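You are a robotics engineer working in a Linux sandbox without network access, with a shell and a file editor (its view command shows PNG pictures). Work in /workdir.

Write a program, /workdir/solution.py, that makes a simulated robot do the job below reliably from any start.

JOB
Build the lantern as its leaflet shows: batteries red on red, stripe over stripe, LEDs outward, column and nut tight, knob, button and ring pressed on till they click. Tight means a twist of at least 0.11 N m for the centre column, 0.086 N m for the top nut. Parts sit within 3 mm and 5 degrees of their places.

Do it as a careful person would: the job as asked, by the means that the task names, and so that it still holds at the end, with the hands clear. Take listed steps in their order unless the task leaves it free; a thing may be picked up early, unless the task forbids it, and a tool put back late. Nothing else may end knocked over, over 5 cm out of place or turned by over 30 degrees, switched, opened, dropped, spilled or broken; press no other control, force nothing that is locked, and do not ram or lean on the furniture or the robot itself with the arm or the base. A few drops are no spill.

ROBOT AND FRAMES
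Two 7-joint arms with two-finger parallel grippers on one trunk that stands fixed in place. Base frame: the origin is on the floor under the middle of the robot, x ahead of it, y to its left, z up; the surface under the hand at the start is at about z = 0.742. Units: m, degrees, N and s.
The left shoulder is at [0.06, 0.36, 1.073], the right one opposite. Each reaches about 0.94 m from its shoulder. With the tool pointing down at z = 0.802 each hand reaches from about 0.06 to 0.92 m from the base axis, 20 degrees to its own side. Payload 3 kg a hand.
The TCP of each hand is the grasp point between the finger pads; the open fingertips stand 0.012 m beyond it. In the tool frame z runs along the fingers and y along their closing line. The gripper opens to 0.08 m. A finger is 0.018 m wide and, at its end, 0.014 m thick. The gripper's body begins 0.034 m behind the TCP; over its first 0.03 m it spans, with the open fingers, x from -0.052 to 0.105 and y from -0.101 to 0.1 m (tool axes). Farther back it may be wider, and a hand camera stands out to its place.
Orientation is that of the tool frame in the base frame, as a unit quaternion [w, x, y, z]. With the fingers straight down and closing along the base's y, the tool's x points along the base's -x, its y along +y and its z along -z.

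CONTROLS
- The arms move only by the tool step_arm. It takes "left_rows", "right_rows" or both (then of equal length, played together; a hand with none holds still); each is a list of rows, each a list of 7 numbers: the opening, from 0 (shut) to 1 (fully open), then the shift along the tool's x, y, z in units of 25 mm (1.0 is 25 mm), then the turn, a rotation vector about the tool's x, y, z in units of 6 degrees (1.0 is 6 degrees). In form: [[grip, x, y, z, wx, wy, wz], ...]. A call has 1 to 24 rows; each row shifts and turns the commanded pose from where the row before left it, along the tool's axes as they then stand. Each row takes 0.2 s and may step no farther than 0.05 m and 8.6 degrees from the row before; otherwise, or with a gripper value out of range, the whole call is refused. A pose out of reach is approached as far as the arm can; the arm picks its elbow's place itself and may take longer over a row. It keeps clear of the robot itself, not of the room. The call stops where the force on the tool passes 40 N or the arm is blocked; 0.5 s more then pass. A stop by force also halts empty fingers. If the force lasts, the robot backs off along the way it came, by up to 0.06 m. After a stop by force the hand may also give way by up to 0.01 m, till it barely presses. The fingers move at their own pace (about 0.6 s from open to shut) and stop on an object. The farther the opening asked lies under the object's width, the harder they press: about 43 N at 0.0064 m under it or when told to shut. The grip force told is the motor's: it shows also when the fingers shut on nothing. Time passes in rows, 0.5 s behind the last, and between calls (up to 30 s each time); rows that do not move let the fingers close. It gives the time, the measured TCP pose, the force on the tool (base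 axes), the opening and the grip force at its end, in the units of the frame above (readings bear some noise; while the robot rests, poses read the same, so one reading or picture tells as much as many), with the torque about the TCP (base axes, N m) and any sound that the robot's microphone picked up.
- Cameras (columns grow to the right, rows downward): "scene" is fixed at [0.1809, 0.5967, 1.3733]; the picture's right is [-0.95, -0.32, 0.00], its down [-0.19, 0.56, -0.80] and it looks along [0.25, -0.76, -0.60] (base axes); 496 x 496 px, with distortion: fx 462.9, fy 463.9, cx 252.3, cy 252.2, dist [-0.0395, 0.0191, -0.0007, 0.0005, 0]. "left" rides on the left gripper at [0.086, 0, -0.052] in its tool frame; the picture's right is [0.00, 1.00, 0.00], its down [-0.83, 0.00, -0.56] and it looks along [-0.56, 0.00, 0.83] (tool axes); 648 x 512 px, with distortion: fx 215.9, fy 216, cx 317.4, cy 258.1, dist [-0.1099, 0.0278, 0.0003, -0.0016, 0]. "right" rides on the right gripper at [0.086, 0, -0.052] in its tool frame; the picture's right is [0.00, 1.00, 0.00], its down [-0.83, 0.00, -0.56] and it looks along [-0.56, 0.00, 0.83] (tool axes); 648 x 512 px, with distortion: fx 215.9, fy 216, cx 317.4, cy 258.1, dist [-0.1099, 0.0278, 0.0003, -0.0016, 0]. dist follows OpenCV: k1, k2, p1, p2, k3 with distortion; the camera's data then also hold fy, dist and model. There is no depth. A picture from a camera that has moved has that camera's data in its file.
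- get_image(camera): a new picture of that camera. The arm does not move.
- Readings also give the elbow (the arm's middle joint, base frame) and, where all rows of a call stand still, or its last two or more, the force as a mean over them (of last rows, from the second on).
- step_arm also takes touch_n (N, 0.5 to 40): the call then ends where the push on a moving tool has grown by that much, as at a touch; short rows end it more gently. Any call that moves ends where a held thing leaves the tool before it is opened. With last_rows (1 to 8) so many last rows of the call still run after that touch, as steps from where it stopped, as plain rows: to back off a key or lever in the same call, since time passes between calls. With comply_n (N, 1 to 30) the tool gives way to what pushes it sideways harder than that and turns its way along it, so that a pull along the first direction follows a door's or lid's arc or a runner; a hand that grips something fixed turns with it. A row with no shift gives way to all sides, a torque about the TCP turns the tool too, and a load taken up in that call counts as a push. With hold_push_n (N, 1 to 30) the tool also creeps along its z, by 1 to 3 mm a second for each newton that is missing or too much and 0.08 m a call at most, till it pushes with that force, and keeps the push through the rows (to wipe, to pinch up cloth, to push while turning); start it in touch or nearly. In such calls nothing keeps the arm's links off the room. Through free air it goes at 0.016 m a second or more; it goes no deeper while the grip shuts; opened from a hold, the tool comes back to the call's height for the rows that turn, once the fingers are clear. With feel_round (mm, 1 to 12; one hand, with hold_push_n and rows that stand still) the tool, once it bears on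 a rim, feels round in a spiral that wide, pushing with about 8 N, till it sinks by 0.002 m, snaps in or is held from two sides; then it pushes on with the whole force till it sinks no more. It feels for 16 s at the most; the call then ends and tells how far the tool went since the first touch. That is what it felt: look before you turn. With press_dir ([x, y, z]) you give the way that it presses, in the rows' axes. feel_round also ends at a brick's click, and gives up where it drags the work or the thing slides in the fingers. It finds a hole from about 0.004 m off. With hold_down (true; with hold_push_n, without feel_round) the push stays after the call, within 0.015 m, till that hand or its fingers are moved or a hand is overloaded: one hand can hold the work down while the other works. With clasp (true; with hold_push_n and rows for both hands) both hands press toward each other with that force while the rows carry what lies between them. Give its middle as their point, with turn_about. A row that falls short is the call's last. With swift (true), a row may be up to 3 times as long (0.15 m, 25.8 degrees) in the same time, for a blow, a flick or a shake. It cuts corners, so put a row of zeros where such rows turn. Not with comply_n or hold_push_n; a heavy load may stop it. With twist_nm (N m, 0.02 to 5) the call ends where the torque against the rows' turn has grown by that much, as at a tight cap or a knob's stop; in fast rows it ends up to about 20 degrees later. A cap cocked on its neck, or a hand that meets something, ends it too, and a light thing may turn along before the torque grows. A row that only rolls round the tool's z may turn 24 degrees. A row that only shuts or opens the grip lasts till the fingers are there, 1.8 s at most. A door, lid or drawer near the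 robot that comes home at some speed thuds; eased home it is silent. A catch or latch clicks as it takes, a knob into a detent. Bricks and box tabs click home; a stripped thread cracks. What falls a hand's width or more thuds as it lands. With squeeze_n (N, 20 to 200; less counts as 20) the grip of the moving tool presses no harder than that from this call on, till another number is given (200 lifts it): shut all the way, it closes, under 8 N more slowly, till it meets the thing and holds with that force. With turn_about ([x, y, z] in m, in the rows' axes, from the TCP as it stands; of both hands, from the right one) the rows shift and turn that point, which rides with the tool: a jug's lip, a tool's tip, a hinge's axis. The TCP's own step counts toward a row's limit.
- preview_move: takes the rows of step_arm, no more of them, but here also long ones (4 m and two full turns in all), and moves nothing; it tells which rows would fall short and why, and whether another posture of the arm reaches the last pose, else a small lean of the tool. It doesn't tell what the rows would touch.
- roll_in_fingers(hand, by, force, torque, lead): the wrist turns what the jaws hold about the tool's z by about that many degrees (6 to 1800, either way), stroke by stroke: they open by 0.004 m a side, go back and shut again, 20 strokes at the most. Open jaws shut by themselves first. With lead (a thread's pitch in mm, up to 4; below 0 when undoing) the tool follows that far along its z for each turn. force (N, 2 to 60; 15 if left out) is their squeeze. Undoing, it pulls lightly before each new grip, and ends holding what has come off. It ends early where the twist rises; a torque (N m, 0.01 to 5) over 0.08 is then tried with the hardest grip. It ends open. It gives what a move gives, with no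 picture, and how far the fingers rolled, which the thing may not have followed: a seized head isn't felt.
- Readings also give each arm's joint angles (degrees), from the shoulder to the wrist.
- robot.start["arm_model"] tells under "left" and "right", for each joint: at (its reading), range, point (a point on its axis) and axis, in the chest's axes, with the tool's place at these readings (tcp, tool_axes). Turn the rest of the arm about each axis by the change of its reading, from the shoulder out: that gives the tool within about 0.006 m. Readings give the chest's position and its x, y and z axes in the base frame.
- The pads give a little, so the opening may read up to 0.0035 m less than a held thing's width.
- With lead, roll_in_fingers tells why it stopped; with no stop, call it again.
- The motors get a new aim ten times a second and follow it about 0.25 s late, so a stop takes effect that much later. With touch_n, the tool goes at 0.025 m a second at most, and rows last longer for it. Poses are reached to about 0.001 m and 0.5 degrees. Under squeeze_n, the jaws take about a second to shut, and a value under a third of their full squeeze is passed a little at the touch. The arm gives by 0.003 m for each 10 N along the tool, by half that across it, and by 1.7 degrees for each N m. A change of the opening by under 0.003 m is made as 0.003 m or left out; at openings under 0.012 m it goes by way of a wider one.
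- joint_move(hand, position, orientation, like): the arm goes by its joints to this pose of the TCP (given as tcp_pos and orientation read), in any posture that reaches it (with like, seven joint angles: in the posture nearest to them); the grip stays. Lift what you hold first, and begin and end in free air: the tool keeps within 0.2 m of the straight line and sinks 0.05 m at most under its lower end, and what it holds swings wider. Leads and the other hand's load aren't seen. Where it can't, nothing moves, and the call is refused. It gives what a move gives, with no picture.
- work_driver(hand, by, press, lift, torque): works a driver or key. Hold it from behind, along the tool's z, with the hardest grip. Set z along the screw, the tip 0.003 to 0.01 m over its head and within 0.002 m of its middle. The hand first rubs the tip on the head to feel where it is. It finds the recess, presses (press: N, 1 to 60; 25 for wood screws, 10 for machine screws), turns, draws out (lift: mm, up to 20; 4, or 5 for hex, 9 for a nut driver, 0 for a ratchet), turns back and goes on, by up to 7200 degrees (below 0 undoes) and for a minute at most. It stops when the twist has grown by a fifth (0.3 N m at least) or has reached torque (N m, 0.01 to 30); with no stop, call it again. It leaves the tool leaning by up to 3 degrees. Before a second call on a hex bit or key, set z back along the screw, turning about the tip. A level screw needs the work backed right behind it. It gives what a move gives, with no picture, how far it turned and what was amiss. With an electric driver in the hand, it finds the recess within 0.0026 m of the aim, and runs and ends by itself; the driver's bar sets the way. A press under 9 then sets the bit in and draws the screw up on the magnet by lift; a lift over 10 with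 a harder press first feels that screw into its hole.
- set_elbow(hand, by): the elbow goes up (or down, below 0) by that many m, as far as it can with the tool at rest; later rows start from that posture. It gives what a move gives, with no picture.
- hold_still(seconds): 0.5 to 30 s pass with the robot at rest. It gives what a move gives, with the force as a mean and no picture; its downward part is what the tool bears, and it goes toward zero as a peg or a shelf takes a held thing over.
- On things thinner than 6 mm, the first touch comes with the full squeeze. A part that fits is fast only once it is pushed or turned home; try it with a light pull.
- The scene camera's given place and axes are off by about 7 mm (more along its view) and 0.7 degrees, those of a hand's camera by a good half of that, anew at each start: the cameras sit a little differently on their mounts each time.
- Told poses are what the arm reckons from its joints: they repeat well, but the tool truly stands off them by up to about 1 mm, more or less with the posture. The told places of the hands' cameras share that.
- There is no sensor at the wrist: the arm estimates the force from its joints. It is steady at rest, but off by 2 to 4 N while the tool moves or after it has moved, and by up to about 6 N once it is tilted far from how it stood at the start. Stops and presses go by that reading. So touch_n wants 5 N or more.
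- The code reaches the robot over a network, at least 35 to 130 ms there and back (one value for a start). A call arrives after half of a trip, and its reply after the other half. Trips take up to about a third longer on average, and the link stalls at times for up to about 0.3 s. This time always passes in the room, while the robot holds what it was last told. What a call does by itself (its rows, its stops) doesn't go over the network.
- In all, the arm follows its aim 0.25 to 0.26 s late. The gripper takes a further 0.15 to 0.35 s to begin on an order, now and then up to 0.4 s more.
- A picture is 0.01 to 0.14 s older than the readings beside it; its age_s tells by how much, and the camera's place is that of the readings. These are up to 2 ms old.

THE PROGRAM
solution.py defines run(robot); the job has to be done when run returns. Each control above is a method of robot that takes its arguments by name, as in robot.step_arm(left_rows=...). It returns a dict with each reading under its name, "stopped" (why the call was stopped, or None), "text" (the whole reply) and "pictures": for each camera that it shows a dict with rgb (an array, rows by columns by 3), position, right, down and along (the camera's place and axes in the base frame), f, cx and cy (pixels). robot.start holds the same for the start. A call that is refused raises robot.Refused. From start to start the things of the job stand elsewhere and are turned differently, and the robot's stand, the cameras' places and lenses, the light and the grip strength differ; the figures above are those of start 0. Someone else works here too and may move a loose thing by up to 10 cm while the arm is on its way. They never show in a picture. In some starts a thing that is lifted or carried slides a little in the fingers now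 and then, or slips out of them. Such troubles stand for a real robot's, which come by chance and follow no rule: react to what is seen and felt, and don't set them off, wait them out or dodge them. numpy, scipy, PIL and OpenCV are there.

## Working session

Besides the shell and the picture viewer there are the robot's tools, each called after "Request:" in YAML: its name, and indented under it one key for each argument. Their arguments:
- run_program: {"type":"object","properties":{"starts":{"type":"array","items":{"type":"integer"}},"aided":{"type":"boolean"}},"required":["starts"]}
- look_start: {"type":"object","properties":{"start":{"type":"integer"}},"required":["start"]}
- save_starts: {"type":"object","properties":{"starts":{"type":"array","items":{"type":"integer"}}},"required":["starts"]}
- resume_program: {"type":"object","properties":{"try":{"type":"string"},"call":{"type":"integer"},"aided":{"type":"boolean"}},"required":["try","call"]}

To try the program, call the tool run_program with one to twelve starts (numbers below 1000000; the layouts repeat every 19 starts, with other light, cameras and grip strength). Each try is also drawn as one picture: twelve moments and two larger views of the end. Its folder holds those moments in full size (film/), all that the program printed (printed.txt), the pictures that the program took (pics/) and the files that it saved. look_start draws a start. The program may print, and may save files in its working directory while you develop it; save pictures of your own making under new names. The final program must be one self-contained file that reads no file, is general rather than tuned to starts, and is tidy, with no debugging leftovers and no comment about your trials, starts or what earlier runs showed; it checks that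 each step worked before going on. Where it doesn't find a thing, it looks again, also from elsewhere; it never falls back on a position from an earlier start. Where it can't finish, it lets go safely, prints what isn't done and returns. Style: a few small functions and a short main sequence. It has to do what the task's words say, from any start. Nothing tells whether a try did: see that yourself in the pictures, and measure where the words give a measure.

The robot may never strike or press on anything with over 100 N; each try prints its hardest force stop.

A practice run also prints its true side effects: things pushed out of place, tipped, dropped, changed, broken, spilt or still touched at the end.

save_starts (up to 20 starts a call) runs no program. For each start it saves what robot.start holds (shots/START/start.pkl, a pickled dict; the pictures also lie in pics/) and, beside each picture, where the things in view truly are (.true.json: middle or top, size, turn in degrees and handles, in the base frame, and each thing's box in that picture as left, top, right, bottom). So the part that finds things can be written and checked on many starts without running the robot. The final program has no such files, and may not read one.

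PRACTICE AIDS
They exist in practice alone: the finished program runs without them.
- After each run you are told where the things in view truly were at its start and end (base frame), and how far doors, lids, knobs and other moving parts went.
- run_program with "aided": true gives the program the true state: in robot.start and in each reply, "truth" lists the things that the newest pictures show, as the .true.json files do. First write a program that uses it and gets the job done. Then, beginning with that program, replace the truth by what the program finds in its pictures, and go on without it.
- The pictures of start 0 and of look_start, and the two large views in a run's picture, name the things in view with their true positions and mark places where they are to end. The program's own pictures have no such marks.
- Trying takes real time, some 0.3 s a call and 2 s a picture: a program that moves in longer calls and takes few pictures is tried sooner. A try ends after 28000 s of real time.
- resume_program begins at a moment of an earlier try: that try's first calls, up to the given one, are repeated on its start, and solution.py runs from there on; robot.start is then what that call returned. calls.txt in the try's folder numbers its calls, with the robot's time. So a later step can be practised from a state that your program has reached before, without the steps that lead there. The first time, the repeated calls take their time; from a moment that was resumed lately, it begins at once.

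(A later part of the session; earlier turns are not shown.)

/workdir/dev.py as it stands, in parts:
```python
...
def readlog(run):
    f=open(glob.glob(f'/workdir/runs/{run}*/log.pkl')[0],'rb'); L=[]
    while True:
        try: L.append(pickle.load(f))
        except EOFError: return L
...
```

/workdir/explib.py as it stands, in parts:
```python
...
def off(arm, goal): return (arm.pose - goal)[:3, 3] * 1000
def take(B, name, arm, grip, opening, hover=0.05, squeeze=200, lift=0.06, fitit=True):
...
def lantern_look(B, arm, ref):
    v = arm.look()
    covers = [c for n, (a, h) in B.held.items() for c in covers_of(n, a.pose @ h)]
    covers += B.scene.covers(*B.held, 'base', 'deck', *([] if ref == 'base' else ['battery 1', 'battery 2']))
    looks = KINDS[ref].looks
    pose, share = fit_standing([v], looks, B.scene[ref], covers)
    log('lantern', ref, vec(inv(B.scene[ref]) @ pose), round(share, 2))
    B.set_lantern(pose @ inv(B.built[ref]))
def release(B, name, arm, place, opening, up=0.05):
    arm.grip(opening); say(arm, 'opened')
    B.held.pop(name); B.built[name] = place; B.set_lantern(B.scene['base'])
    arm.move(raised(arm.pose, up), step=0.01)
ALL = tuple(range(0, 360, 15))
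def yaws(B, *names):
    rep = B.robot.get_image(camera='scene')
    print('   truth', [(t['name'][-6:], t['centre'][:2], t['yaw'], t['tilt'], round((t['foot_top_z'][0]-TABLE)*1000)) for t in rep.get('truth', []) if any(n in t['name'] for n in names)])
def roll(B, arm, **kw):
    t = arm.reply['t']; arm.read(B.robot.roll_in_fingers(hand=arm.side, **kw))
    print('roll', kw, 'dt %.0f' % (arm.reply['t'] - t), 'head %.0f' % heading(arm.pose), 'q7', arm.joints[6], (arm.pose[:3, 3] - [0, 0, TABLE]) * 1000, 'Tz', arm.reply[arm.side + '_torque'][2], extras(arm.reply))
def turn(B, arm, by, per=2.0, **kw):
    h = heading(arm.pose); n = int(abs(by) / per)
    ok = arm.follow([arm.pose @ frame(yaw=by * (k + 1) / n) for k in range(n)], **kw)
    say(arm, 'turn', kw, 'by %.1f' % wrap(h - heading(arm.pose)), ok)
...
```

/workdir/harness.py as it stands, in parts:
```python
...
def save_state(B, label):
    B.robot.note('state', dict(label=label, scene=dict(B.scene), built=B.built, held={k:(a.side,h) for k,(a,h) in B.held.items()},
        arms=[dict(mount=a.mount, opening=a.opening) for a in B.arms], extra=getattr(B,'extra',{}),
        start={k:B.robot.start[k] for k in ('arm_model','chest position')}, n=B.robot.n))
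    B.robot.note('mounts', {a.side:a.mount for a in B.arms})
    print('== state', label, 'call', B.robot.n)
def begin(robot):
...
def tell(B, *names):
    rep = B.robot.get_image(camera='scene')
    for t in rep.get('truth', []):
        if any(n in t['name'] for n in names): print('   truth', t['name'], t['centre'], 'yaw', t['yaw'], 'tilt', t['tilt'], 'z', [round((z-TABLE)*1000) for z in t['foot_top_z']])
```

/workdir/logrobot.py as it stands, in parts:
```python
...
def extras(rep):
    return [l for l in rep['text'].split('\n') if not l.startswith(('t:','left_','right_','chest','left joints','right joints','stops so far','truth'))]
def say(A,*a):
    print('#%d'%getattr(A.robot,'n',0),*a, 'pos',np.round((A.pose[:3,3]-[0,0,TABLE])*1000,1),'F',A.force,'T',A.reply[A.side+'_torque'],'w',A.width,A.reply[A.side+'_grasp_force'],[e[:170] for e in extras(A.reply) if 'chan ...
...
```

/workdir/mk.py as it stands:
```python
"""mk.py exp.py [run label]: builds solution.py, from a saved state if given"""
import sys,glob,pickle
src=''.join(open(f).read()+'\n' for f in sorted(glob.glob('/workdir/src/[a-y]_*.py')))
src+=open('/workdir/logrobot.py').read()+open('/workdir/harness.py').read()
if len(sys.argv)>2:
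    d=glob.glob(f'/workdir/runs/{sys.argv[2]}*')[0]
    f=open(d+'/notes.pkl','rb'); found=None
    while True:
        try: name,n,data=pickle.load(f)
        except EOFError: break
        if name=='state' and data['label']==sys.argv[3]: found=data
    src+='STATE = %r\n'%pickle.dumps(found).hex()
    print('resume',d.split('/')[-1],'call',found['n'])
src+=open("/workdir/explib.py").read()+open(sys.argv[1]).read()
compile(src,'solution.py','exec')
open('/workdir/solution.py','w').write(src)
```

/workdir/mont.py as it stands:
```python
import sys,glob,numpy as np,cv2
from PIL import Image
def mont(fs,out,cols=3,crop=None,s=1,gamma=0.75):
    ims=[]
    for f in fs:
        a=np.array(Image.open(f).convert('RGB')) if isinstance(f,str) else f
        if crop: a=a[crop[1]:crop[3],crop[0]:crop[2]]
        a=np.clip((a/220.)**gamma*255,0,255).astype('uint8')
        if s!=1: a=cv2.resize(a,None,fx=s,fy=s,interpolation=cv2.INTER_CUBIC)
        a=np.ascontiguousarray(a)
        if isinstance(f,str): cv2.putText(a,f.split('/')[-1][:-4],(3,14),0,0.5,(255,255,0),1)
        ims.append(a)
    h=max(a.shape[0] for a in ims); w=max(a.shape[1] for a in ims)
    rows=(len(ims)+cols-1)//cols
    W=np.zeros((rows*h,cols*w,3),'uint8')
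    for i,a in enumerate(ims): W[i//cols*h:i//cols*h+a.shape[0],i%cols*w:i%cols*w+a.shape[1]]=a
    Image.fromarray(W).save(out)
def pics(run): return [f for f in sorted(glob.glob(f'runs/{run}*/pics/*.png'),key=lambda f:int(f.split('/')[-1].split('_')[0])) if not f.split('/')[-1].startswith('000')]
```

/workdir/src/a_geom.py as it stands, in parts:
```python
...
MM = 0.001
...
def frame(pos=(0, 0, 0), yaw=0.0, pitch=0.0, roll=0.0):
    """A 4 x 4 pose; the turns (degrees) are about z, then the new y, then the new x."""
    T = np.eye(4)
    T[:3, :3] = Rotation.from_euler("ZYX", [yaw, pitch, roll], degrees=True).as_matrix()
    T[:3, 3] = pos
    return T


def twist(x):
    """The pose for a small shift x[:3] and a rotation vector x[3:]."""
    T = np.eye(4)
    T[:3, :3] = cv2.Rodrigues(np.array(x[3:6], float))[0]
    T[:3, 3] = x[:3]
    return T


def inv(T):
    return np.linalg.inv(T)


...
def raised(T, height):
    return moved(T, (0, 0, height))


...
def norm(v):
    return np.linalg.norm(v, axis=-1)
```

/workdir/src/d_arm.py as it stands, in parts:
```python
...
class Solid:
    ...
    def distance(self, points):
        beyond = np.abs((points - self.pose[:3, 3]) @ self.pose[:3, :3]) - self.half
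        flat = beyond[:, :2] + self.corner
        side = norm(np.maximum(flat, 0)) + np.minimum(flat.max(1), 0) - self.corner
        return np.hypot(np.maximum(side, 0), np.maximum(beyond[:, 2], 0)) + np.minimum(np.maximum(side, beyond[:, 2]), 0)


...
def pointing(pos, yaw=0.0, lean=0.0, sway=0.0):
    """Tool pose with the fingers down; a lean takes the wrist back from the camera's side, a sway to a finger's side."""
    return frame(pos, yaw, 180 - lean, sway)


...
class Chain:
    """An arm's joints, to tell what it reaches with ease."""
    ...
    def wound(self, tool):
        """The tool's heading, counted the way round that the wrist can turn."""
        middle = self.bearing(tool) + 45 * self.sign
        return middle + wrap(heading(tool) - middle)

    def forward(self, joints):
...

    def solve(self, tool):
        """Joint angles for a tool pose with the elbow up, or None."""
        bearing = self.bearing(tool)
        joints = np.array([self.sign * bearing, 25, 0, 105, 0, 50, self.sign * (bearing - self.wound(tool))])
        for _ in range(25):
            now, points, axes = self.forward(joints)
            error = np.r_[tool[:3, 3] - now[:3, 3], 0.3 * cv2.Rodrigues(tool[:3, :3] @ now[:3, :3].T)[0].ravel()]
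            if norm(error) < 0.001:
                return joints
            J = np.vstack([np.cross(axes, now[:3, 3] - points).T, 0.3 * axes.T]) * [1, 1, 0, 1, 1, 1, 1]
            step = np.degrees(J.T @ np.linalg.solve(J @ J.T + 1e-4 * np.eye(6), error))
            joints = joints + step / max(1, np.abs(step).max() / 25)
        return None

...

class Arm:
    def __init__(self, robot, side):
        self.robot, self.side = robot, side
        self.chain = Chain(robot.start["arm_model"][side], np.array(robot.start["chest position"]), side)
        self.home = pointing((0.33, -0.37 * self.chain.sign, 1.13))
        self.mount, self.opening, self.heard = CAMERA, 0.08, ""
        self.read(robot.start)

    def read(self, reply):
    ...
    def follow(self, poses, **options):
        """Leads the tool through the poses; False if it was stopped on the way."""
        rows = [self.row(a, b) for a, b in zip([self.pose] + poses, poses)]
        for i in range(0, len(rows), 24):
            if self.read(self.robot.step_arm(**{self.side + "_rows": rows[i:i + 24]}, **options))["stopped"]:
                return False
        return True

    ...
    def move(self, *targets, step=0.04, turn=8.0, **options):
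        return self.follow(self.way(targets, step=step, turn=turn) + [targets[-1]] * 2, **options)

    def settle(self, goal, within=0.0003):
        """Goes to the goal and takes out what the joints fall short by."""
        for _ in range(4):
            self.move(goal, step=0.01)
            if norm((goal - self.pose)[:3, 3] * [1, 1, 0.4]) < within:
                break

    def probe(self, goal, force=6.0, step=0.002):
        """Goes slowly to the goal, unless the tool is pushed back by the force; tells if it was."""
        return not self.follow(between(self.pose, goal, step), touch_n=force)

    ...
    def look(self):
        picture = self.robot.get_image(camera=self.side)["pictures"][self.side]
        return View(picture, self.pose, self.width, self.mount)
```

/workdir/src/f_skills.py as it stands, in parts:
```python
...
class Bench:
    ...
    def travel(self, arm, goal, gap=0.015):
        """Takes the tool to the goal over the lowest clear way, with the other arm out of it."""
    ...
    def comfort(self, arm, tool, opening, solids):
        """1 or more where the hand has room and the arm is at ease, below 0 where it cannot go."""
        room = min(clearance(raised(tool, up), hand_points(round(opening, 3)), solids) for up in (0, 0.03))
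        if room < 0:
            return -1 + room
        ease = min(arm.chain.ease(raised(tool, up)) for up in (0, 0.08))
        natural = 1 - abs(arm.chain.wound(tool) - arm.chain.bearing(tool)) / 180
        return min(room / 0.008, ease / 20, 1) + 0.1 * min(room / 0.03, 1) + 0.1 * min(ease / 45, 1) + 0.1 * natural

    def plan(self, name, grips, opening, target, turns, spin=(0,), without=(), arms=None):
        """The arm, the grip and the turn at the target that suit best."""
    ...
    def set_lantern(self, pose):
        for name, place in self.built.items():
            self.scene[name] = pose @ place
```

```bash
cd /workdir && head -16 runs/020_start17/printed.txt | cut -c1-250 && python3 -c "
from mont import *
p=pics('020'); p=[f for f in p if 'scene' not in f]; print(len(p)); q=[f for f in pics('019') if '494_' in f]
a=np.array(Image.open(q[0]).convert('RGB'))[250:410,190:350]; a=cv2.resize(a,(220,220))
mont([a]+[np.array(Image.open(f).convert('RGB'))[190:410,210:430] for f in p[-14:]],'tmp/a.png',5,None,1.7)"
```

```text
plan nut left 0.69 [  0.   0.  14.   0. 180.   0.] (315, 285)
refit nut [ 1.18 -1.43  0.    0.    0.   -0.54] 0.63
#460 down False off [ 0.14 -0.34  2.  ] pos [ 675.7 -102.2   16. ] F [1.  1.4 0. ] T [-0.16, -0.19, 0.04] w 0.0446 0.1 ['the left forearm leant on something, up to 29 N']
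#461 grip pos [ 675.6 -102.2   16.2] F [ 4.  -4.2  9.4] T [0.11, -0.3, 0.04] w 0.0285 27.8 ['the left forearm leant on something, up to 30 N']
#462 lifted pos [673.  -99.6  56.2] F [ 0.9  1.  -1.7] T [-0.08, -0.06, 0.11] w 0.0285 27.6 
lantern deck [-1.56  1.98  0.    0.    0.   -0.53] 0.97
refit hood [-0.42 -2.49  0.    0.    0.   -0.29] 0.54
#476 over [-0.46 -0.1  29.5 ] pos [516.3 -94.  204.7] F [-0.6  1.1  0.2] T [-0.08, -0.25, 0.27] w 0.0285 28.2 ['hardest press of base, trunk or arm so far: 45 N']
== state nut over call 476
#477 in True [-0.76 -0.1  23.7 ] pos [516.  -94.  198.9] F [-1.1  1.9  0.5] T [-0.22, -0.13, 0.24] w 0.0285 27.6 ['hardest press of base, trunk or arm so far: 45 N']
== state nut in call 478
roll {'by': 1800, 'force': 15, 'torque': 0.05, 'lead': 1.25} dt 24 head -84 q7 -22.9 [516.8 -94.8 195.5] Tz 0.0 ['hardest press of base, trunk or arm so far: 45 N', 'fingers rolled: 220.0', 'strokes: 2', 'stopped: the grip shut on nothing']
   truth [('n base', [0.518, -0.095], 31.0, 0, 0), ('column', [0.518, -0.095], -87.0, 0, 7), ('op nut', [0.518, -0.095], 82.0, 0, 166)]
== state nut seated call 482
#485 turn {'hold_push_n': 12, 'twist_nm': 0.1} by 2.2 False pos [516.9 -94.9 194.9] F [-2.2  2.7  2.8] T [-0.23, -0.45, 0.12] w 0.0 15.8 ['hardest press of base, trunk or arm so far: 45 N', 'stopped in row 3 (left hand): the torque grew by the amount
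   truth [('n base', [0.518, -0.095], 31.0, 0, 0), ('column', [0.518, -0.095], -87.0, 0, 7), ('op nut', [0.518, -0.095], 82.0, 0, 166)]
12
```

View /workdir/tmp/a.png

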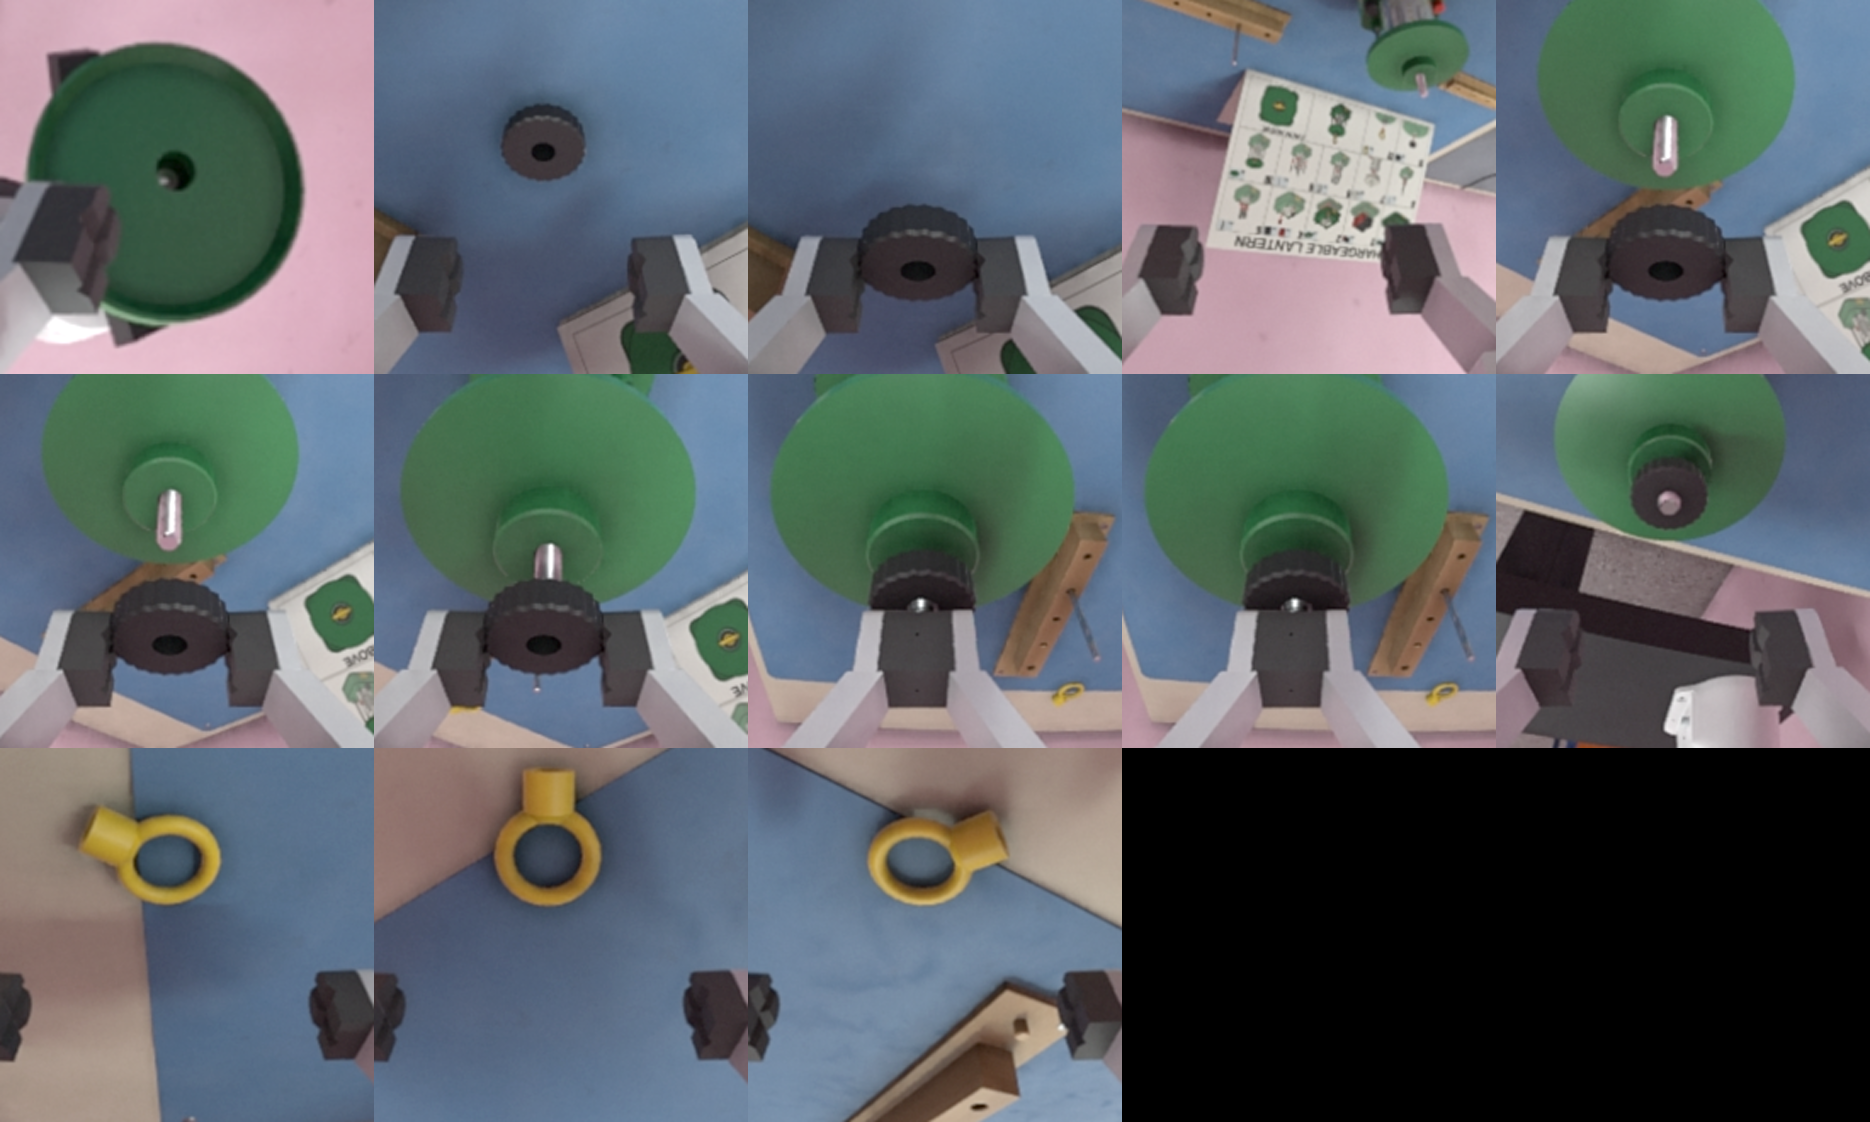

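```bash
cd /workdir && python3 - <<'E'
from dev import *
L=readlog('020')
for i,(n,kw,r) in enumerate(L[1:],452):
    if n=='get_image': continue
    s='left' if 'left_rows' in kw or kw.get('hand')=='left' else 'right'
    if i<478 or i>494: print(i,s[0],r['t'],r[s+'_tcp_pos'],r[s+'_joint angles'],r[s+'_elbow'],r[s+'_force'],[l[:130] for l in r['text'].split('\n') if 'leant' in l or 'stopped' in l])
E
ls runs/020_start17/film; grep -E "^(45[5-9]|46[0-3]) " runs/020_start17/calls.txt
```

```text
452 r 917.1 [0.3288, -0.3694, 1.1293] [25.7, -59.1, -20.1, 154.3, -17.5, 83.5, 17.3] [-0.1361, -0.4861, 1.302] [-0.9, -2.3, 0.2] []
453 l 922.9 [0.6756, -0.0997, 0.8055] [27.2, 61.7, 15.4, 62.9, -16.1, 57.5, -1.2] [0.331, 0.196, 1.1532] [-2.3, 1.8, -0.8] []
455 l 924.2 [0.6757, -0.1014, 0.7858] [27.7, 64.1, 15.1, 61.3, -16.3, 56.6, -1.7] [0.3331, 0.193, 1.1389] [-0.5, 1.8, 0.1] []
456 l 927.0 [0.6757, -0.1017, 0.7596] [28.2, 67.4, 14.6, 59.2, -16.4, 55.3, -1.8] [0.334, 0.1891, 1.1209] [-0.6, -1.6, -0.4] []
457 l 928.3 [0.6774, -0.1029, 0.76] [28.2, 67.3, 14.5, 59.4, -16.6, 54.4, -1.8] [0.3339, 0.1899, 1.121] [-1.6, 2.6, 1.1] ['the left forearm leant on something, up to 13 N']
458 l 929.5 [0.6764, -0.103, 0.7577] [28.2, 67.8, 14.6, 58.7, -16.4, 55.2, -2.1] [0.335, 0.189, 1.1181] [-0.9, 3.2, -0.9] ['the left forearm leant on something, up to 20 N']
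459 l 930.7 [0.6761, -0.1025, 0.758] [28.1, 67.5, 14.6, 59.3, -16.4, 54.8, -2.1] [0.3349, 0.1899, 1.12] [-1.6, 2.9, -2.1] ['the left forearm leant on something, up to 22 N']
460 l 931.9 [0.6757, -0.1022, 0.758] [28.2, 67.5, 14.5, 59.3, -16.2, 54.8, -1.4] [0.3351, 0.189, 1.1201] [1.0, 1.4, 0.0] ['the left forearm leant on something, up to 29 N']
461 l 933.6 [0.6756, -0.1022, 0.7582] [28.3, 67.5, 14.5, 59.1, -16.3, 55.1, -1.3] [0.334, 0.189, 1.1201] [4.0, -4.2, 9.4] ['the left forearm leant on something, up to 30 N']
462 l 935.9 [0.673, -0.0996, 0.7982] [27.6, 62.3, 15.0, 62.6, -15.8, 57.7, -1.3] [0.3311, 0.1941, 1.1489] [0.9, 1.0, -1.7] []
464 l 941.0 [0.4995, 0.091, 1.1192] [8.7, -19.9, 16.3, 142.0, 71.4, 39.9, -95.7] [0.024, 0.3421, 1.3969] [-2.9, 5.3, -3.2] []
465 r 943.3 [0.3991, -0.3005, 1.1186] [37.5, -60.5, -29.0, 162.5, -26.2, 51.7, 0.8] [-0.1049, -0.5381, 1.292] [-0.5, -2.0, 2.7] ['the right forearm leant on something, up to 28 N', 'stopped in row 9 (right hand): the arm was blocked (forearm on something outside); the commanded pose is now the measured one']
467 r 945.1 [0.4027, -0.2999, 1.1176] [35.7, -59.3, -28.2, 163.0, -23.9, 49.1, -2.4] [-0.108, -0.529, 1.2969] [-1.0, -2.2, 1.6] ['the right forearm leant on something, up to 46 N', 'stopped in row 2 (right hand): the arm was blocked (forearm on something outside); the commanded pose is now the measured one']
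468 l 948.2 [0.4998, 0.0905, 1.1197] [-13.4, -10.1, 42.4, 119.7, 7.5, 68.0, -14.0] [0.0769, 0.3071, 1.3951] [0.6, 2.4, -2.4] []
469 r 951.0 [0.3298, -0.3699, 1.1296] [24.0, -58.4, -19.1, 154.2, -16.3, 82.9, 16.0] [-0.1379, -0.477, 1.3048] [0.4, -3.2, -0.4] []
470 l 953.9 [0.5189, -0.0944, 0.9671] [5.8, 30.2, 44.6, 102.4, -25.0, 57.4, 17.1] [0.263, 0.281, 1.316] [-0.3, 2.8, 1.2] []
473 l 955.8 [0.5174, -0.0944, 0.9467] [6.7, 32.0, 43.6, 102.9, -26.0, 56.1, 17.3] [0.2701, 0.2782, 1.3091] [0.2, 1.2, 0.2] []
474 l 957.0 [0.5165, -0.0933, 0.9479] [6.4, 31.4, 43.6, 103.8, -26.2, 55.1, 17.5] [0.2678, 0.28, 1.312] [0.4, 0.1, -1.8] []
475 l 958.2 [0.5173, -0.0943, 0.9469] [6.4, 31.8, 43.7, 103.4, -25.9, 55.3, 17.2] [0.269, 0.2793, 1.31] [-1.2, -0.9, -0.3] []
476 l 959.4 [0.5163, -0.094, 0.9467] [6.5, 31.8, 43.7, 103.2, -26.0, 55.9, 16.9] [0.269, 0.2793, 1.31] [-0.6, 1.1, 0.2] []
477 l 962.0 [0.516, -0.094, 0.9409] [6.9, 32.2, 43.2, 103.4, -26.3, 55.3, 17.5] [0.271, 0.2781, 1.308] [-1.1, 1.9, 0.5] ["stopped in row 10 (left hand): the force on the tool changed by as much as was asked; the commanded pose now lies on the row's lin"]
496 l 1012.9 [0.3299, 0.3693, 1.1305] [-42.6, -63.9, 28.3, 153.3, 25.5, 87.6, -30.1] [-0.0989, 0.1611, 1.2771] [1.4, 1.9, -1.0] []
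497 l 1014.1 [0.3301, 0.3691, 1.1303] [-42.6, -63.8, 28.5, 153.2, 25.4, 87.6, -30.2] [-0.099, 0.161, 1.278] [-0.2, 1.6, -0.5] []
498 r 1019.0 [0.7715, -0.4832, 0.7985] [11.2, 55.4, -27.5, 80.9, 29.5, 51.0, -25.2] [0.363, -0.3392, 1.1919] [-1.3, -2.9, -0.5] []
500 r 1022.6 [0.775, -0.4562, 0.7908] [14.1, 61.2, -26.5, 70.4, 6.2, 61.4, -64.6] [0.372, -0.32, 1.1599] [-0.6, -1.3, 0.0] []
502 r 1026.4 [0.7508, -0.4725, 0.7983] [-4.8, 47.3, -5.2, 89.5, 5.8, 43.3, -132.9] [0.3459, -0.392, 1.2268] [-0.1, -2.5, 0.6] []
504 r 1028.8 [0.7638, -0.5076, 0.8094] [-18.1, 57.5, 1.9, 67.6, 21.0, 68.3, -127.9] [0.3558, -0.4539, 1.173] [0.2, -3.6, 0.9] ['the right wrist leant on something, up to 22 N', 'stopped in row 9 (right hand): the arm was blocked; the commanded pose is now the measured one']
00_718s.png
01_757s.png
02_797s.png
03_841s.png
04_890s.png
05_912s.png
06_962s.png
07_986s.png
08_990s.png
09_997s.png
10_1004s.png
11_1029s.png
455 924.2 s step_arm
456 927.0 s step_arm
457 928.3 s step_arm
458 929.5 s step_arm
459 930.7 s step_arm
460 931.9 s step_arm
461 933.6 s step_arm
462 935.9 s step_arm
463 936.0 s get_image
```

View /workdir/runs/020_start17/film.png

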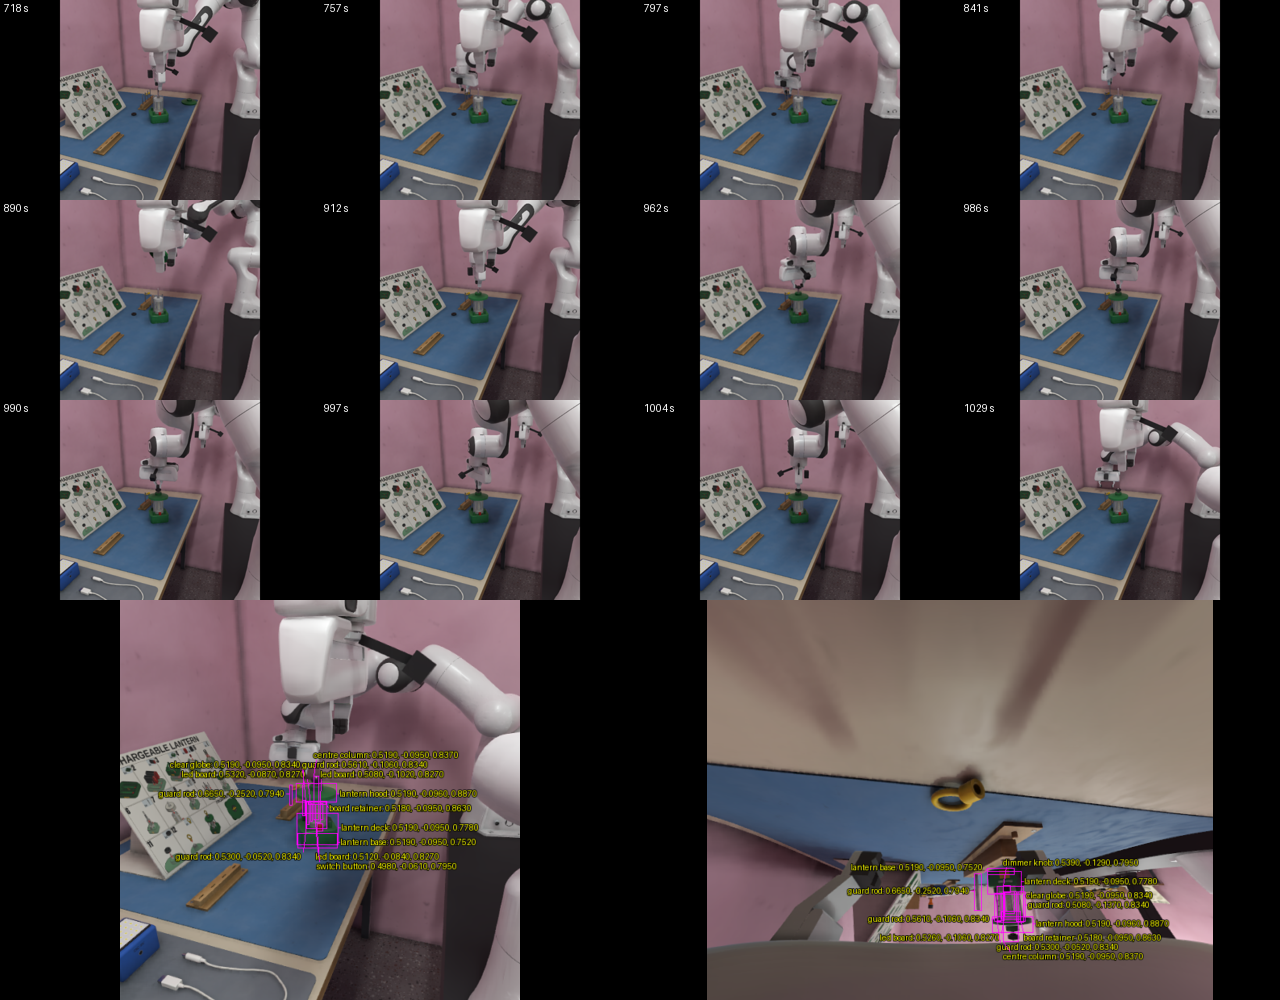

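```bash
cd /workdir && python3 - <<'E'
from dev import *
L=readlog('011'); M=L[0][2]['arm_model']; 
for s in M:
    print(s,'range',M[s]['range'],'at',M[s]['at'])
    print(np.round(M[s]['point'],3).tolist(), np.round(M[s]['axis'],2).tolist())
C={s:Chain(M[s],np.array(L[0][2]['chest position']),s) for s in M}
data=[]
for run in ('011','012','013','014','018','019','020','010_start21','010_start22'):
    L=readlog(run); last={s:L[0][2] for s in M}
    for n,kw,r in L[1:]:
        if n=='get_image': continue
        s='left' if 'left_rows' in kw or kw.get('hand')=='left' else 'right'
        if n=='step_arm' and not r['stopped'] and s+'_joint angles' in last[s]:
            q0,q1=np.array(last[s][s+'_joint angles']),np.array(r[s+'_joint angles'])
            if abs(q1-q0).max()>25: data.append((s,q0,q1,kw[s+'_rows']))
        last[s]=r
pickle.dump((data,M),open('tmp/moves.pkl','wb'))
print(len(data))
def sim(s,q,rows,W,k=0,q3=0):
    c=C[s]; T=c.forward(q)[0]; q=q.copy()
    for r in rows:
        for half in range(2):
            T=T@twist([*np.array(r[1:4])*0.0125,*np.radians(np.array(r[4:])*3)])
            for it in range(2):
                now,P,A=c.forward(q)
                e=np.r_[T[:3,3]-now[:3,3],cv2.Rodrigues(T[:3,:3]@now[:3,:3].T)[0].ravel()]
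                J=np.vstack([np.cross(A,now[:3,3]-P).T,A.T])*W
                q=q+np.degrees(W*np.linalg.lstsq(J,e,rcond=None)[0])
    return q
for s,q0,q1,rows in data[:60:2]:
    print(s[0],q0.round(),q1.round(),'minnorm',sim(s,q0,rows,np.ones(7)).round()[[0,2]],'fix3',sim(s,q0,rows,np.array([1,1,.01,1,1,1,1])).round()[[0,2]])
E
```

```text
left range [[-164.0, 164.0], [-99.0, 99.0], [-164.0, 164.0], [6.0, 174.0], [-164.0, 164.0], [-33.0, 179.0], [-209.0, 119.0]] at [25.5, 0.13, 4.45, 131.07, -0.01, 48.86, 29.89]
[[0.06, 0.36, 0.0], [0.06, 0.36, 0.0], [0.061, 0.36, 0.316], [0.132, 0.318, 0.316], [0.43, 0.147, 0.125], [0.43, 0.147, 0.125], [0.506, 0.103, 0.018]] [[0.0, 0.0, -1.0], [0.43, 0.9, 0.0], [-0.0, 0.0, -1.0], [0.5, 0.87, -0.0], [-0.65, 0.38, 0.66], [0.5, 0.87, 0.0], [0.0, -0.0, 1.0]]
right range [[-164.0, 164.0], [-99.0, 99.0], [-164.0, 164.0], [6.0, 174.0], [-164.0, 164.0], [-33.0, 179.0], [-209.0, 119.0]] at [5.92, -13.83, 8.72, 148.73, 2.92, 44.96, 12.32]
[[0.06, -0.36, 0.0], [0.06, -0.36, 0.0], [-0.015, -0.368, 0.307], [0.062, -0.347, 0.326], [0.384, -0.273, 0.113], [0.384, -0.273, 0.113], [0.47, -0.254, 0.006]] [[0.0, 0.0, 1.0], [-0.1, 0.99, 0.0], [-0.24, -0.02, 0.97], [-0.25, 0.97, -0.04], [0.69, 0.15, -0.71], [-0.21, 0.98, -0.0], [0.0, -0.0, -1.0]]
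83
r [  6. -14.   9. 149.   3.  45.  12.] [  1. -55.  -2. 155.  -2.  80.   0.] minnorm [ 1. -2.] fix3 [-14.   9.]
l [ 13. -56. -11. 155.  -9.  81.   8.] [21. 40. -7. 62.  3. 93. -5.] minnorm [23. -9.] fix3 [ 24. -11.]
l [ 38.  21.   8.  93. -12.  80. -31.] [ 22.  -5.  -6. 126.   4.  73.  15.] minnorm [24. -7.] fix3 [9. 8.]
r [  1. -55.  -2. 155.  -2.  80.   0.] [  2.  -8.  -3. 129.  -1.  74.  -1.] minnorm [ 2. -3.] fix3 [ 1. -2.]
r [  2.  31.  -2.  76.  -4.  87. -19.] [ 17.   8.  15. 111. -14.  72. -42.] minnorm [17. 15.] fix3 [33. -2.]
l [ 15. -56. -12. 154. -10.  81.   9.] [ 51.  49.   3.  82.  -3.  49. -77.] minnorm [53.  3.] fix3 [ 65. -12.]
l [  25.   35.   20.  109.  -19.   39. -173.] [ 35.  37. -15. 105.  15.  40. -38.] minnorm [ 36. -16.] fix3 [ 1. 20.]
l [ 38.  41. -24. 100.  23.  44.  -8.] [  30.   32.    9.  104.   -7.   45. -140.] minnorm [31.  9.] fix3 [ 61. -24.]
l [  29.   40.   18.  100.  -17.   43. -174.] [  9. -38.  10. 153.   7.  64. -49.] minnorm [ 9. 12.] fix3 [ 3. 18.]
r [ -3. -55.   1. 155.   1.  80.  -3.] [ 28.  40.  25. 100. -22.  45.  18.] minnorm [28. 27.] fix3 [51.  1.]
r [ 22.  18.   8. 132.  -4.  31.  83.] [ 15. -56. -13. 155. -11.  81.  10.] minnorm [ 15. -13.] fix3 [-13.   8.]
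l [ 11.  35.  24. 113. -23.  36. -26.] [ 25.  29.  20. 115. -15.  39.  19.] minnorm [25. 20.] fix3 [21. 24.]
l [ 29.  42.  19.  94. -18.  46.   6.] [ 20.  24. -11. 120.   8.  37.  94.] minnorm [ 20. -11.] fix3 [-10.  19.]
l [ 12.  19.  18. 119.  -8.  43. -50.] [   9.   36.   41.  104.  -30.   51. -164.] minnorm [ 9. 41.] fix3 [30. 18.]
l [ -1.  27.  14. 118. -10.  36. -70.] [ 38.  32.   8. 100.  -6.  49.  88.] minnorm [38.  7.] fix3 [33. 14.]
l [ 28.  29.  18. 104. -11.  48.   0.] [  2. -55.  -3. 155.  -3.  80.   0.] minnorm [ 2. -3.] fix3 [-26.  17.]
r [37. 54.  6. 66. -6. 60. 44.] [ 28.  56.  21.  65. -20.  62. -40.] minnorm [28. 21.] fix3 [37.  6.]
l [ 29.  42.  19.  94. -18.  46.   6.] [ 20.  24. -11. 120.   8.  36.  94.] minnorm [ 20. -11.] fix3 [-10.  19.]
l [ 11.  21.  20. 120. -11.  40. -48.] [   6.   38.   45.  105.  -34.   52. -163.] minnorm [ 6. 45.] fix3 [28. 20.]
l [ -5.  27.  18. 118. -13.  36. -69.] [ 36.  32.  11. 100.  -8.  49.  89.] minnorm [35. 11.] fix3 [29. 18.]
l [ 26.  30.  20. 104. -13.  49.   2.] [  1. -55.  -2. 155.  -2.  80.  -1.] minnorm [ 1. -2.] fix3 [-29.  19.]
r [ 40.  56.   1.  65.  -1.  59. -49.] [ 40.  12.  -9. 132.   3.  36. -11.] minnorm [41. -8.] fix3 [31.  1.]
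l [  1. -55.  -2. 155.  -2.  80.  -1.] [ 39.  41.  24. 103. -25.  40.  17.] minnorm [38. 26.] fix3 [64. -2.]
r [  9. -55.  -9. 155.  -7.  80.   6.] [  9.  17. -14. 127.   7.  36.   0.] minnorm [ 10. -16.] fix3 [ 3. -9.]
r [ 14.  26.  -2. 112.   2.  42. -65.] [  22.    5.   12.  137.   -2.   39. -132.] minnorm [23. 10.] fix3 [36. -2.]
r [ 11.  24.  -5. 115.   4.  41. -71.] [ 30.  -1.  -3. 133.  -0.  48. 115.] minnorm [33. -6.] fix3 [32. -5.]
r [  7.  24.  -5. 115.   4.  41.  -1.] [ 24.  14.   4. 124.  -1.  42.  41.] minnorm [24.  3.] fix3 [32. -5.]
r [  9.   2. -17. 165.   3.  13. -11.] [ 82. -33. -52. 147.  24.  16. -65.] minnorm [ 80. -49.] fix3 [ 46. -17.]
l [116. -52. -79. 149.  25. -11. -80.] [ -1. -55.  -1. 155.  -0.  80.  -2.] minnorm [-1. -1.] fix3 [-1914.   -41.]
r [ 50.   7. -20. 130.   3.  44.  -4.] [ 26. -59. -20. 154. -18.  84.  17.] minnorm [ 26. -20.] fix3 [ 27. -20.]
```

```bash
cd /workdir && python3 - <<'E'
s=open('src/d_arm.py').read()
a=s.index('    def solve(self, tool):'); b=s.index('class Arm:')
s=s[:a]+'''    def toward(self, joints, tool, mobility=1):
        """The least change of the joints that brings the hand to a nearby pose; None if they don't get there."""
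        for _ in range(25):
            now, points, axes = self.forward(joints)
            error = np.r_[tool[:3, 3] - now[:3, 3], 0.3 * cv2.Rodrigues(tool[:3, :3] @ now[:3, :3].T)[0].ravel()]
            if norm(error) < 0.001:
                return joints
            J = np.vstack([np.cross(axes, now[:3, 3] - points).T, 0.3 * axes.T]) * mobility
            step = np.degrees(J.T @ np.linalg.solve(J @ J.T + 1e-4 * np.eye(6), error))
            joints = joints + step / max(1, np.abs(step).max() / 25)
        return None

    def solve(self, tool):
        """Joint angles for a tool pose with the elbow up, or None."""
        bearing = self.bearing(tool)
        guess = np.array([self.sign * bearing, 25, 0, 105, 0, 50, self.sign * (bearing - self.wound(tool))])
        return self.toward(guess, tool, [1, 1, 0, 1, 1, 1, 1])

    def ease(self, joints):
        """Degrees left to the nearest joint limit, stretched elbow or straight wrist; below 0 if out of reach."""
        if joints is None:
            return -90.0
        return min((joints - self.limits[:, 0]).min(), (self.limits[:, 1] - joints).min(), joints[3] - 30, joints[5] - 5)

    def balls(self, joints):
        """Centres and radii of balls that wrap the elbow, the forearm and the wrist."""
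        tool, points, axes = self.forward(joints)
        back, inward, wrist = -self.sign * axes[4], self.sign * axes[5], points[5]
        centres = [points[3] + 0.06 * axes[3], points[3] - 0.06 * axes[3], wrist + 0.29 * back, wrist + 0.22 * back,
                   wrist + 0.16 * back + 0.05 * inward, wrist + 0.08 * back + 0.07 * inward, wrist + 0.075 * inward, wrist,
                   points[6] - 0.08 * tool[:3, 2], points[6] - 0.125 * tool[:3, 2]]
        return np.array(centres), np.array([65, 65, 65, 62, 55, 50, 60, 60, 55, 55]) * MM

    def clearance(self, joints, solids):
        centres, radii = self.balls(joints)
        return min((solid.distance(centres) - radii).min() for solid in solids)


'''+s[b:]
s=s.replace("self.home = pointing((0.33, -0.37 * self.chain.sign, 1.13))","self.home = pointing((0.42, -0.37 * self.chain.sign, 1.13))")
open('src/d_arm.py','w').write(s)
s=open('src/f_skills.py').read()
s=s.replace("        ease = min(arm.chain.ease(raised(tool, up)) for up in (0, 0.08))\n","""        postures = [arm.chain.solve(raised(tool, up)) for up in (0, 0.08)]
        ease = min(map(arm.chain.ease, postures))
        if ease > 0:
            room = min(room, arm.chain.clearance(postures[0], solids) / 2)
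""")
open('src/f_skills.py','w').write(s)
E
cat > e10.py <<'E'
def feel(B, arm, goal, **kw):
    t = arm.reply['t']; arm.follow([arm.pose] * 2, **kw); say(arm, 'feel %.0fs' % (arm.reply['t'] - t), off(arm, goal)); print('     ', extras(arm.reply))
def elbow(B, arm):
    q, t, p = arm.joints, arm.reply['t'], arm.pose
    arm.read(B.robot.set_elbow(hand=arm.side, by=0.2)); print('elbow', q, '->', arm.joints, 'dt %.1f' % (arm.reply['t'] - t), off(arm, p), extras(arm.reply))
def run(robot):
    B = begin(robot)
    B.built['retainer'] = frame((0, 0, 0.114)); B.set_lantern(B.scene['base'])
    for k, (dx, dy) in enumerate(((0.0015, 0), (0.003, 0), (-0.002, 0.002), (0, -0.0035))):
        name = f'rod {k+1}'; place = frame(yaw=90 * k) @ frame((0.031, 0.031, 0.046), 45)
        arm, grip, a, b = B.plan(name, [pointing((0, 0, 0.085))], 0.014, B.scene['base'] @ place, ALL, ALL, without=('deck',))
        B.scene[name] = B.scene[name] @ frame(yaw=a); place = place @ frame(yaw=b)
        B.scene[name][:2, 3] = (0.665, -0.21 - 0.042 * k)
        g = B.scene[name] @ grip @ frame((dx, 0, 0)); arm.opening = 0.022
        B.travel(arm, raised(g, 0.03)); elbow(B, arm); arm.settle(g); arm.grip(0); say(arm, 'grip')
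        B.held[name] = (arm, inv(grip)); arm.settle(raised(g, 0.05)); say(arm, 'up'); arm.look()
        print([t['centre'] for t in B.robot.get_image(camera='scene')['truth'] if 'rod' in t['name'] and t['centre'][2] > 0.84])
        goal = lambda: B.scene['base'] @ place @ inv(B.held[name][1])
        B.travel(arm, raised(goal(), 0.05)); elbow(B, arm)
        lantern_look(B, arm, 'deck')
        g = goal() @ frame((0, dy, 0))
        arm.move(raised(g, 0.03)); arm.settle(raised(g, 0.02))
        hit = arm.probe(raised(g, -0.004), 6, 0.001); say(arm, 'in', hit, off(arm, goal()))
        if off(arm, goal())[2] > 3: feel(B, arm, goal(), hold_push_n=8, feel_round=5)
        arm.follow([arm.pose] * 2, hold_push_n=1)
        release(B, name, arm, place, 0.016)
    tell(B, 'rod'); save_state(B, 'rods')
    for name, z, h, op, mouth in (('hood', 0.131, 0.03, 0.05, 0.05), ('nut', 0.166, 0.017, 0.04, 0.022)):
        place = frame((0, 0, z))
        arm, grip, a, b = B.plan(name, [pointing((0, 0, h))], op, B.scene['base'] @ place, ALL, ALL)
        B.scene[name] = B.scene[name] @ frame(yaw=a); place = place @ frame(yaw=b)
        take(B, name, arm, grip, op + 0.005, lift=0.05)
        goal = lambda: B.scene['base'] @ place @ inv(B.held[name][1])
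        B.travel(arm, raised(goal(), 0.07) @ frame((-0.07, 0, 0))); elbow(B, arm)
        lantern_look(B, arm, 'deck'); arm.move(raised(goal(), 0.07)); arm.look()
        g = goal() @ frame((0.003, 0, 0))
        arm.settle(raised(g, mouth)); save_state(B, name + ' over')
        hit = arm.probe(raised(g, -0.008), 6, 0.001); say(arm, 'in', hit, off(arm, goal()))
        if off(arm, goal())[2] > 3: feel(B, arm, goal(), hold_push_n=8, feel_round=5)
        arm.follow([arm.pose] * 2, hold_push_n=1)
        arm.look(); tell(B, name, 'base'); save_state(B, name + ' in')
        if name == 'hood': release(B, name, arm, place, 0.05, 0.05)
    for k in range(12):
        roll(B, arm, by=1800, force=15, torque=0.05, lead=1.25)
        if 'stopped:' in arm.reply['text']: break
    arm.look(); yaws(B, 'nut', 'base', 'column'); save_state(B, 'nut seated')
    arm.grip(0)
    for tq in (0.1, 0.15, 0.2):
        arm.follow([arm.pose] * 4, hold_push_n=12)
        turn(B, arm, 46, hold_push_n=12, twist_nm=tq); yaws(B, 'nut', 'base', 'column')
    release(B, name, arm, frame((0, 0, 0.159)), 0.045, 0.05); arm.look(); save_state(B, 'nut')
E
python3 mk.py e10.py 018 globe
```

```text
resume 018_start17 call 344
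```

Request:
resume_program:
  try: "018_start17"
  call: 344
  aided: true

```text
start 17: the program ran to its end; ended at 1263 s after 161 calls; force stops 0; side effects: none; picture: runs/021_start17/film.png
truly, at the start (base frame, m): lantern base middle [0.517, -0.094, 0.752], turned 40.0 degrees; battery middle [0.698, 0.176, 0.759], turned -100.0 degrees; battery middle [0.492, -0.22, 0.759], turned 138.0 degrees; lantern deck middle [0.481, 0.153, 0.768], turned 136.0 degrees; led board middle [0.641, 0.268, 0.783], turned -90.0 degrees; led board middle [0.639, 0.226, 0.783], turned -90.0 degrees; led board middle [0.639, 0.184, 0.783], turned -90.0 degrees; led board middle [0.639, 0.142, 0.783], turned -90.0 degrees; guard rod middle [0.665, -0.21, 0.794], turned -90.0 degrees; guard rod middle [0.665, -0.252, 0.794], turned -90.0 degrees; guard rod middle [0.665, -0.294, 0.794], turned -90.0 degrees; guard rod middle [0.665, -0.336, 0.794], turned -90.0 degrees; board retainer middle [0.367, -0.21, 0.749], turned 106.0 degrees; clear globe middle [0.607, -0.413, 0.788], turned 100.0 degrees; lantern hood middle [0.403, -0.413, 0.756], turned 104.0 degrees; dimmer knob middle [0.693, 0.03, 0.749], turned 35.0 degrees
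truly, at the end (base frame, m): lantern base middle [0.525, -0.097, 0.752], turned -38.0 degrees; lantern deck middle [0.525, -0.097, 0.778], turned -38.0 degrees; led board middle [0.514, -0.088, 0.827], turned -129.0 degrees; led board middle [0.533, -0.086, 0.827], turned 142.0 degrees; guard rod middle [0.569, -0.092, 0.834], turned -157.0 degrees; guard rod middle [0.52, -0.053, 0.834], turned -67.0 degrees; guard rod middle [0.482, -0.102, 0.834], turned 35.0 degrees; board retainer middle [0.524, -0.097, 0.863], turned 59.0 degrees; clear globe middle [0.525, -0.096, 0.834], turned 74.0 degrees; lantern hood middle [0.525, -0.097, 0.887], turned 65.0 degrees; dimmer knob middle [0.5, -0.128, 0.795], turned -47.0 degrees; switch button middle [0.55, -0.065, 0.795], turned 24.0 degrees; centre column middle [0.525, -0.097, 0.837], turned -150.0 degrees; top nut middle [0.525, -0.097, 0.907], turned -147.0 degrees; hanging ring middle [0.755, -0.489, 0.747], turned 148.0 degrees; lantern leaflet middle [0.872, 0.015, 0.875], turned -89.0 degrees
 first touch: [0.0047, -0.0011, 0.0014]']
   truth lantern base [0.519, -0.098, 0.754] yaw 56.0 tilt 2 z [0, 24]
   truth top nut [0.524, -0.097, 0.916] yaw -57.0 tilt 2 z [168, 181]
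== state nut in call 485
roll {'by': 1800, 'force': 15, 'torque': 0.05, 'lead': 1.25} dt 67 head -68 q7 98.2 [523.9 -96.9 182.9] Tz -0.05 ['fingers rolled: 640.0', 'strokes: 9']
roll {'by': 1800, 'force': 15, 'torque': 0.05, 'lead': 1.25} dt 61 head 52 q7 -19.2 [524.1 -97.7 182.1] Tz -0.02 ['fingers rolled: 300.0', 'strokes: 8']
roll {'by': 1800, 'force': 15, 'torque': 0.05, 'lead': 1.25} dt 60 head -69 q7 99.9 [524.5 -97.4 179.2] Tz 0.0 ['fingers rolled: 661.0', 'strokes: 6']
roll {'by': 1800, 'force': 15, 'torque': 0.05, 'lead': 1.25} dt 66 head 52 q7 -18.5 [524.3 -97.3 176.6] Tz 0.06 ['fingers rolled: 600.0', 'strokes: 6']
roll {'by': 1800, 'force': 15, 'torque': 0.05, 'lead': 1.25} dt 14 head 24 q7 9.8 [524.3 -97.1 176.5] Tz -0.05 ['fingers rolled: 12.0', 'strokes: 2', 'stopped: the twist at the wrist rose to the torque asked for']
   truth [('n base', [0.525, -0.097], -37.0, 0, 0), ('column', [0.525, -0.097], -155.0, 0, 7), ('op nut', [0.525, -0.097], -122.0, 0, 159)]
== state nut seated call 492
#495 turn {'hold_push_n': 12, 'twist_nm': 0.1} by 32.7 False pos [524.8 -96.9 176.6] F [-2.3 -3.8  2.3] T [0.38, -0.09, -0.05] w 0.0289 28.0 ['stopped in row 17 (right hand): the torque grew by the amount asked; the commanded pose is now the measured one']
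   truth [('n base', [0.525, -0.097], -38.0, 0, 0), ('column', [0.525, -0.097], -149.0, 0, 7), ('op nut', [0.525, -0.097], -131.0, 0, 159)]
#498 turn {'hold_push_n': 12, 'twist_nm': 0.15} by 2.1 False pos [524.9 -96.8 176.6] F [-2.7 -3.9  0.9] T [0.43, -0.22, 0.13] w 0.0289 27.8 ['stopped in row 3 (right hand): the torque grew by the amount asked; the commanded pose is now the measured one']
   truth [('n base', [0.525, -0.097], -38.0, 0, 0), ('column', [0.525, -0.097], -149.0, 0, 7), ('op nut', [0.525, -0.097], -133.0, 0, 159)]
#501 turn {'hold_push_n': 12, 'twist_nm': 0.2} by 13.6 False pos [525.  -96.7 176.5] F [-1.9 -2.2  3.1] T [0.13, -0.17, -0.1] w 0.0289 28.2 ['stopped in row 8 (right hand): the torque grew by the amount asked; the commanded pose is now the measured one']
   truth [('n base', [0.525, -0.097], -38.0, 0, 0), ('column', [0.525, -0.097], -150.0, 0, 7), ('op nut', [0.525, -0.097], -147.0, 0, 159)]
#503 opened pos [524.9 -96.6 176.5] F [-1.7 -2.2  2.6] T [0.14, -0.17, 0.03] w 0.0448 0.1 
== state nut call 505
```

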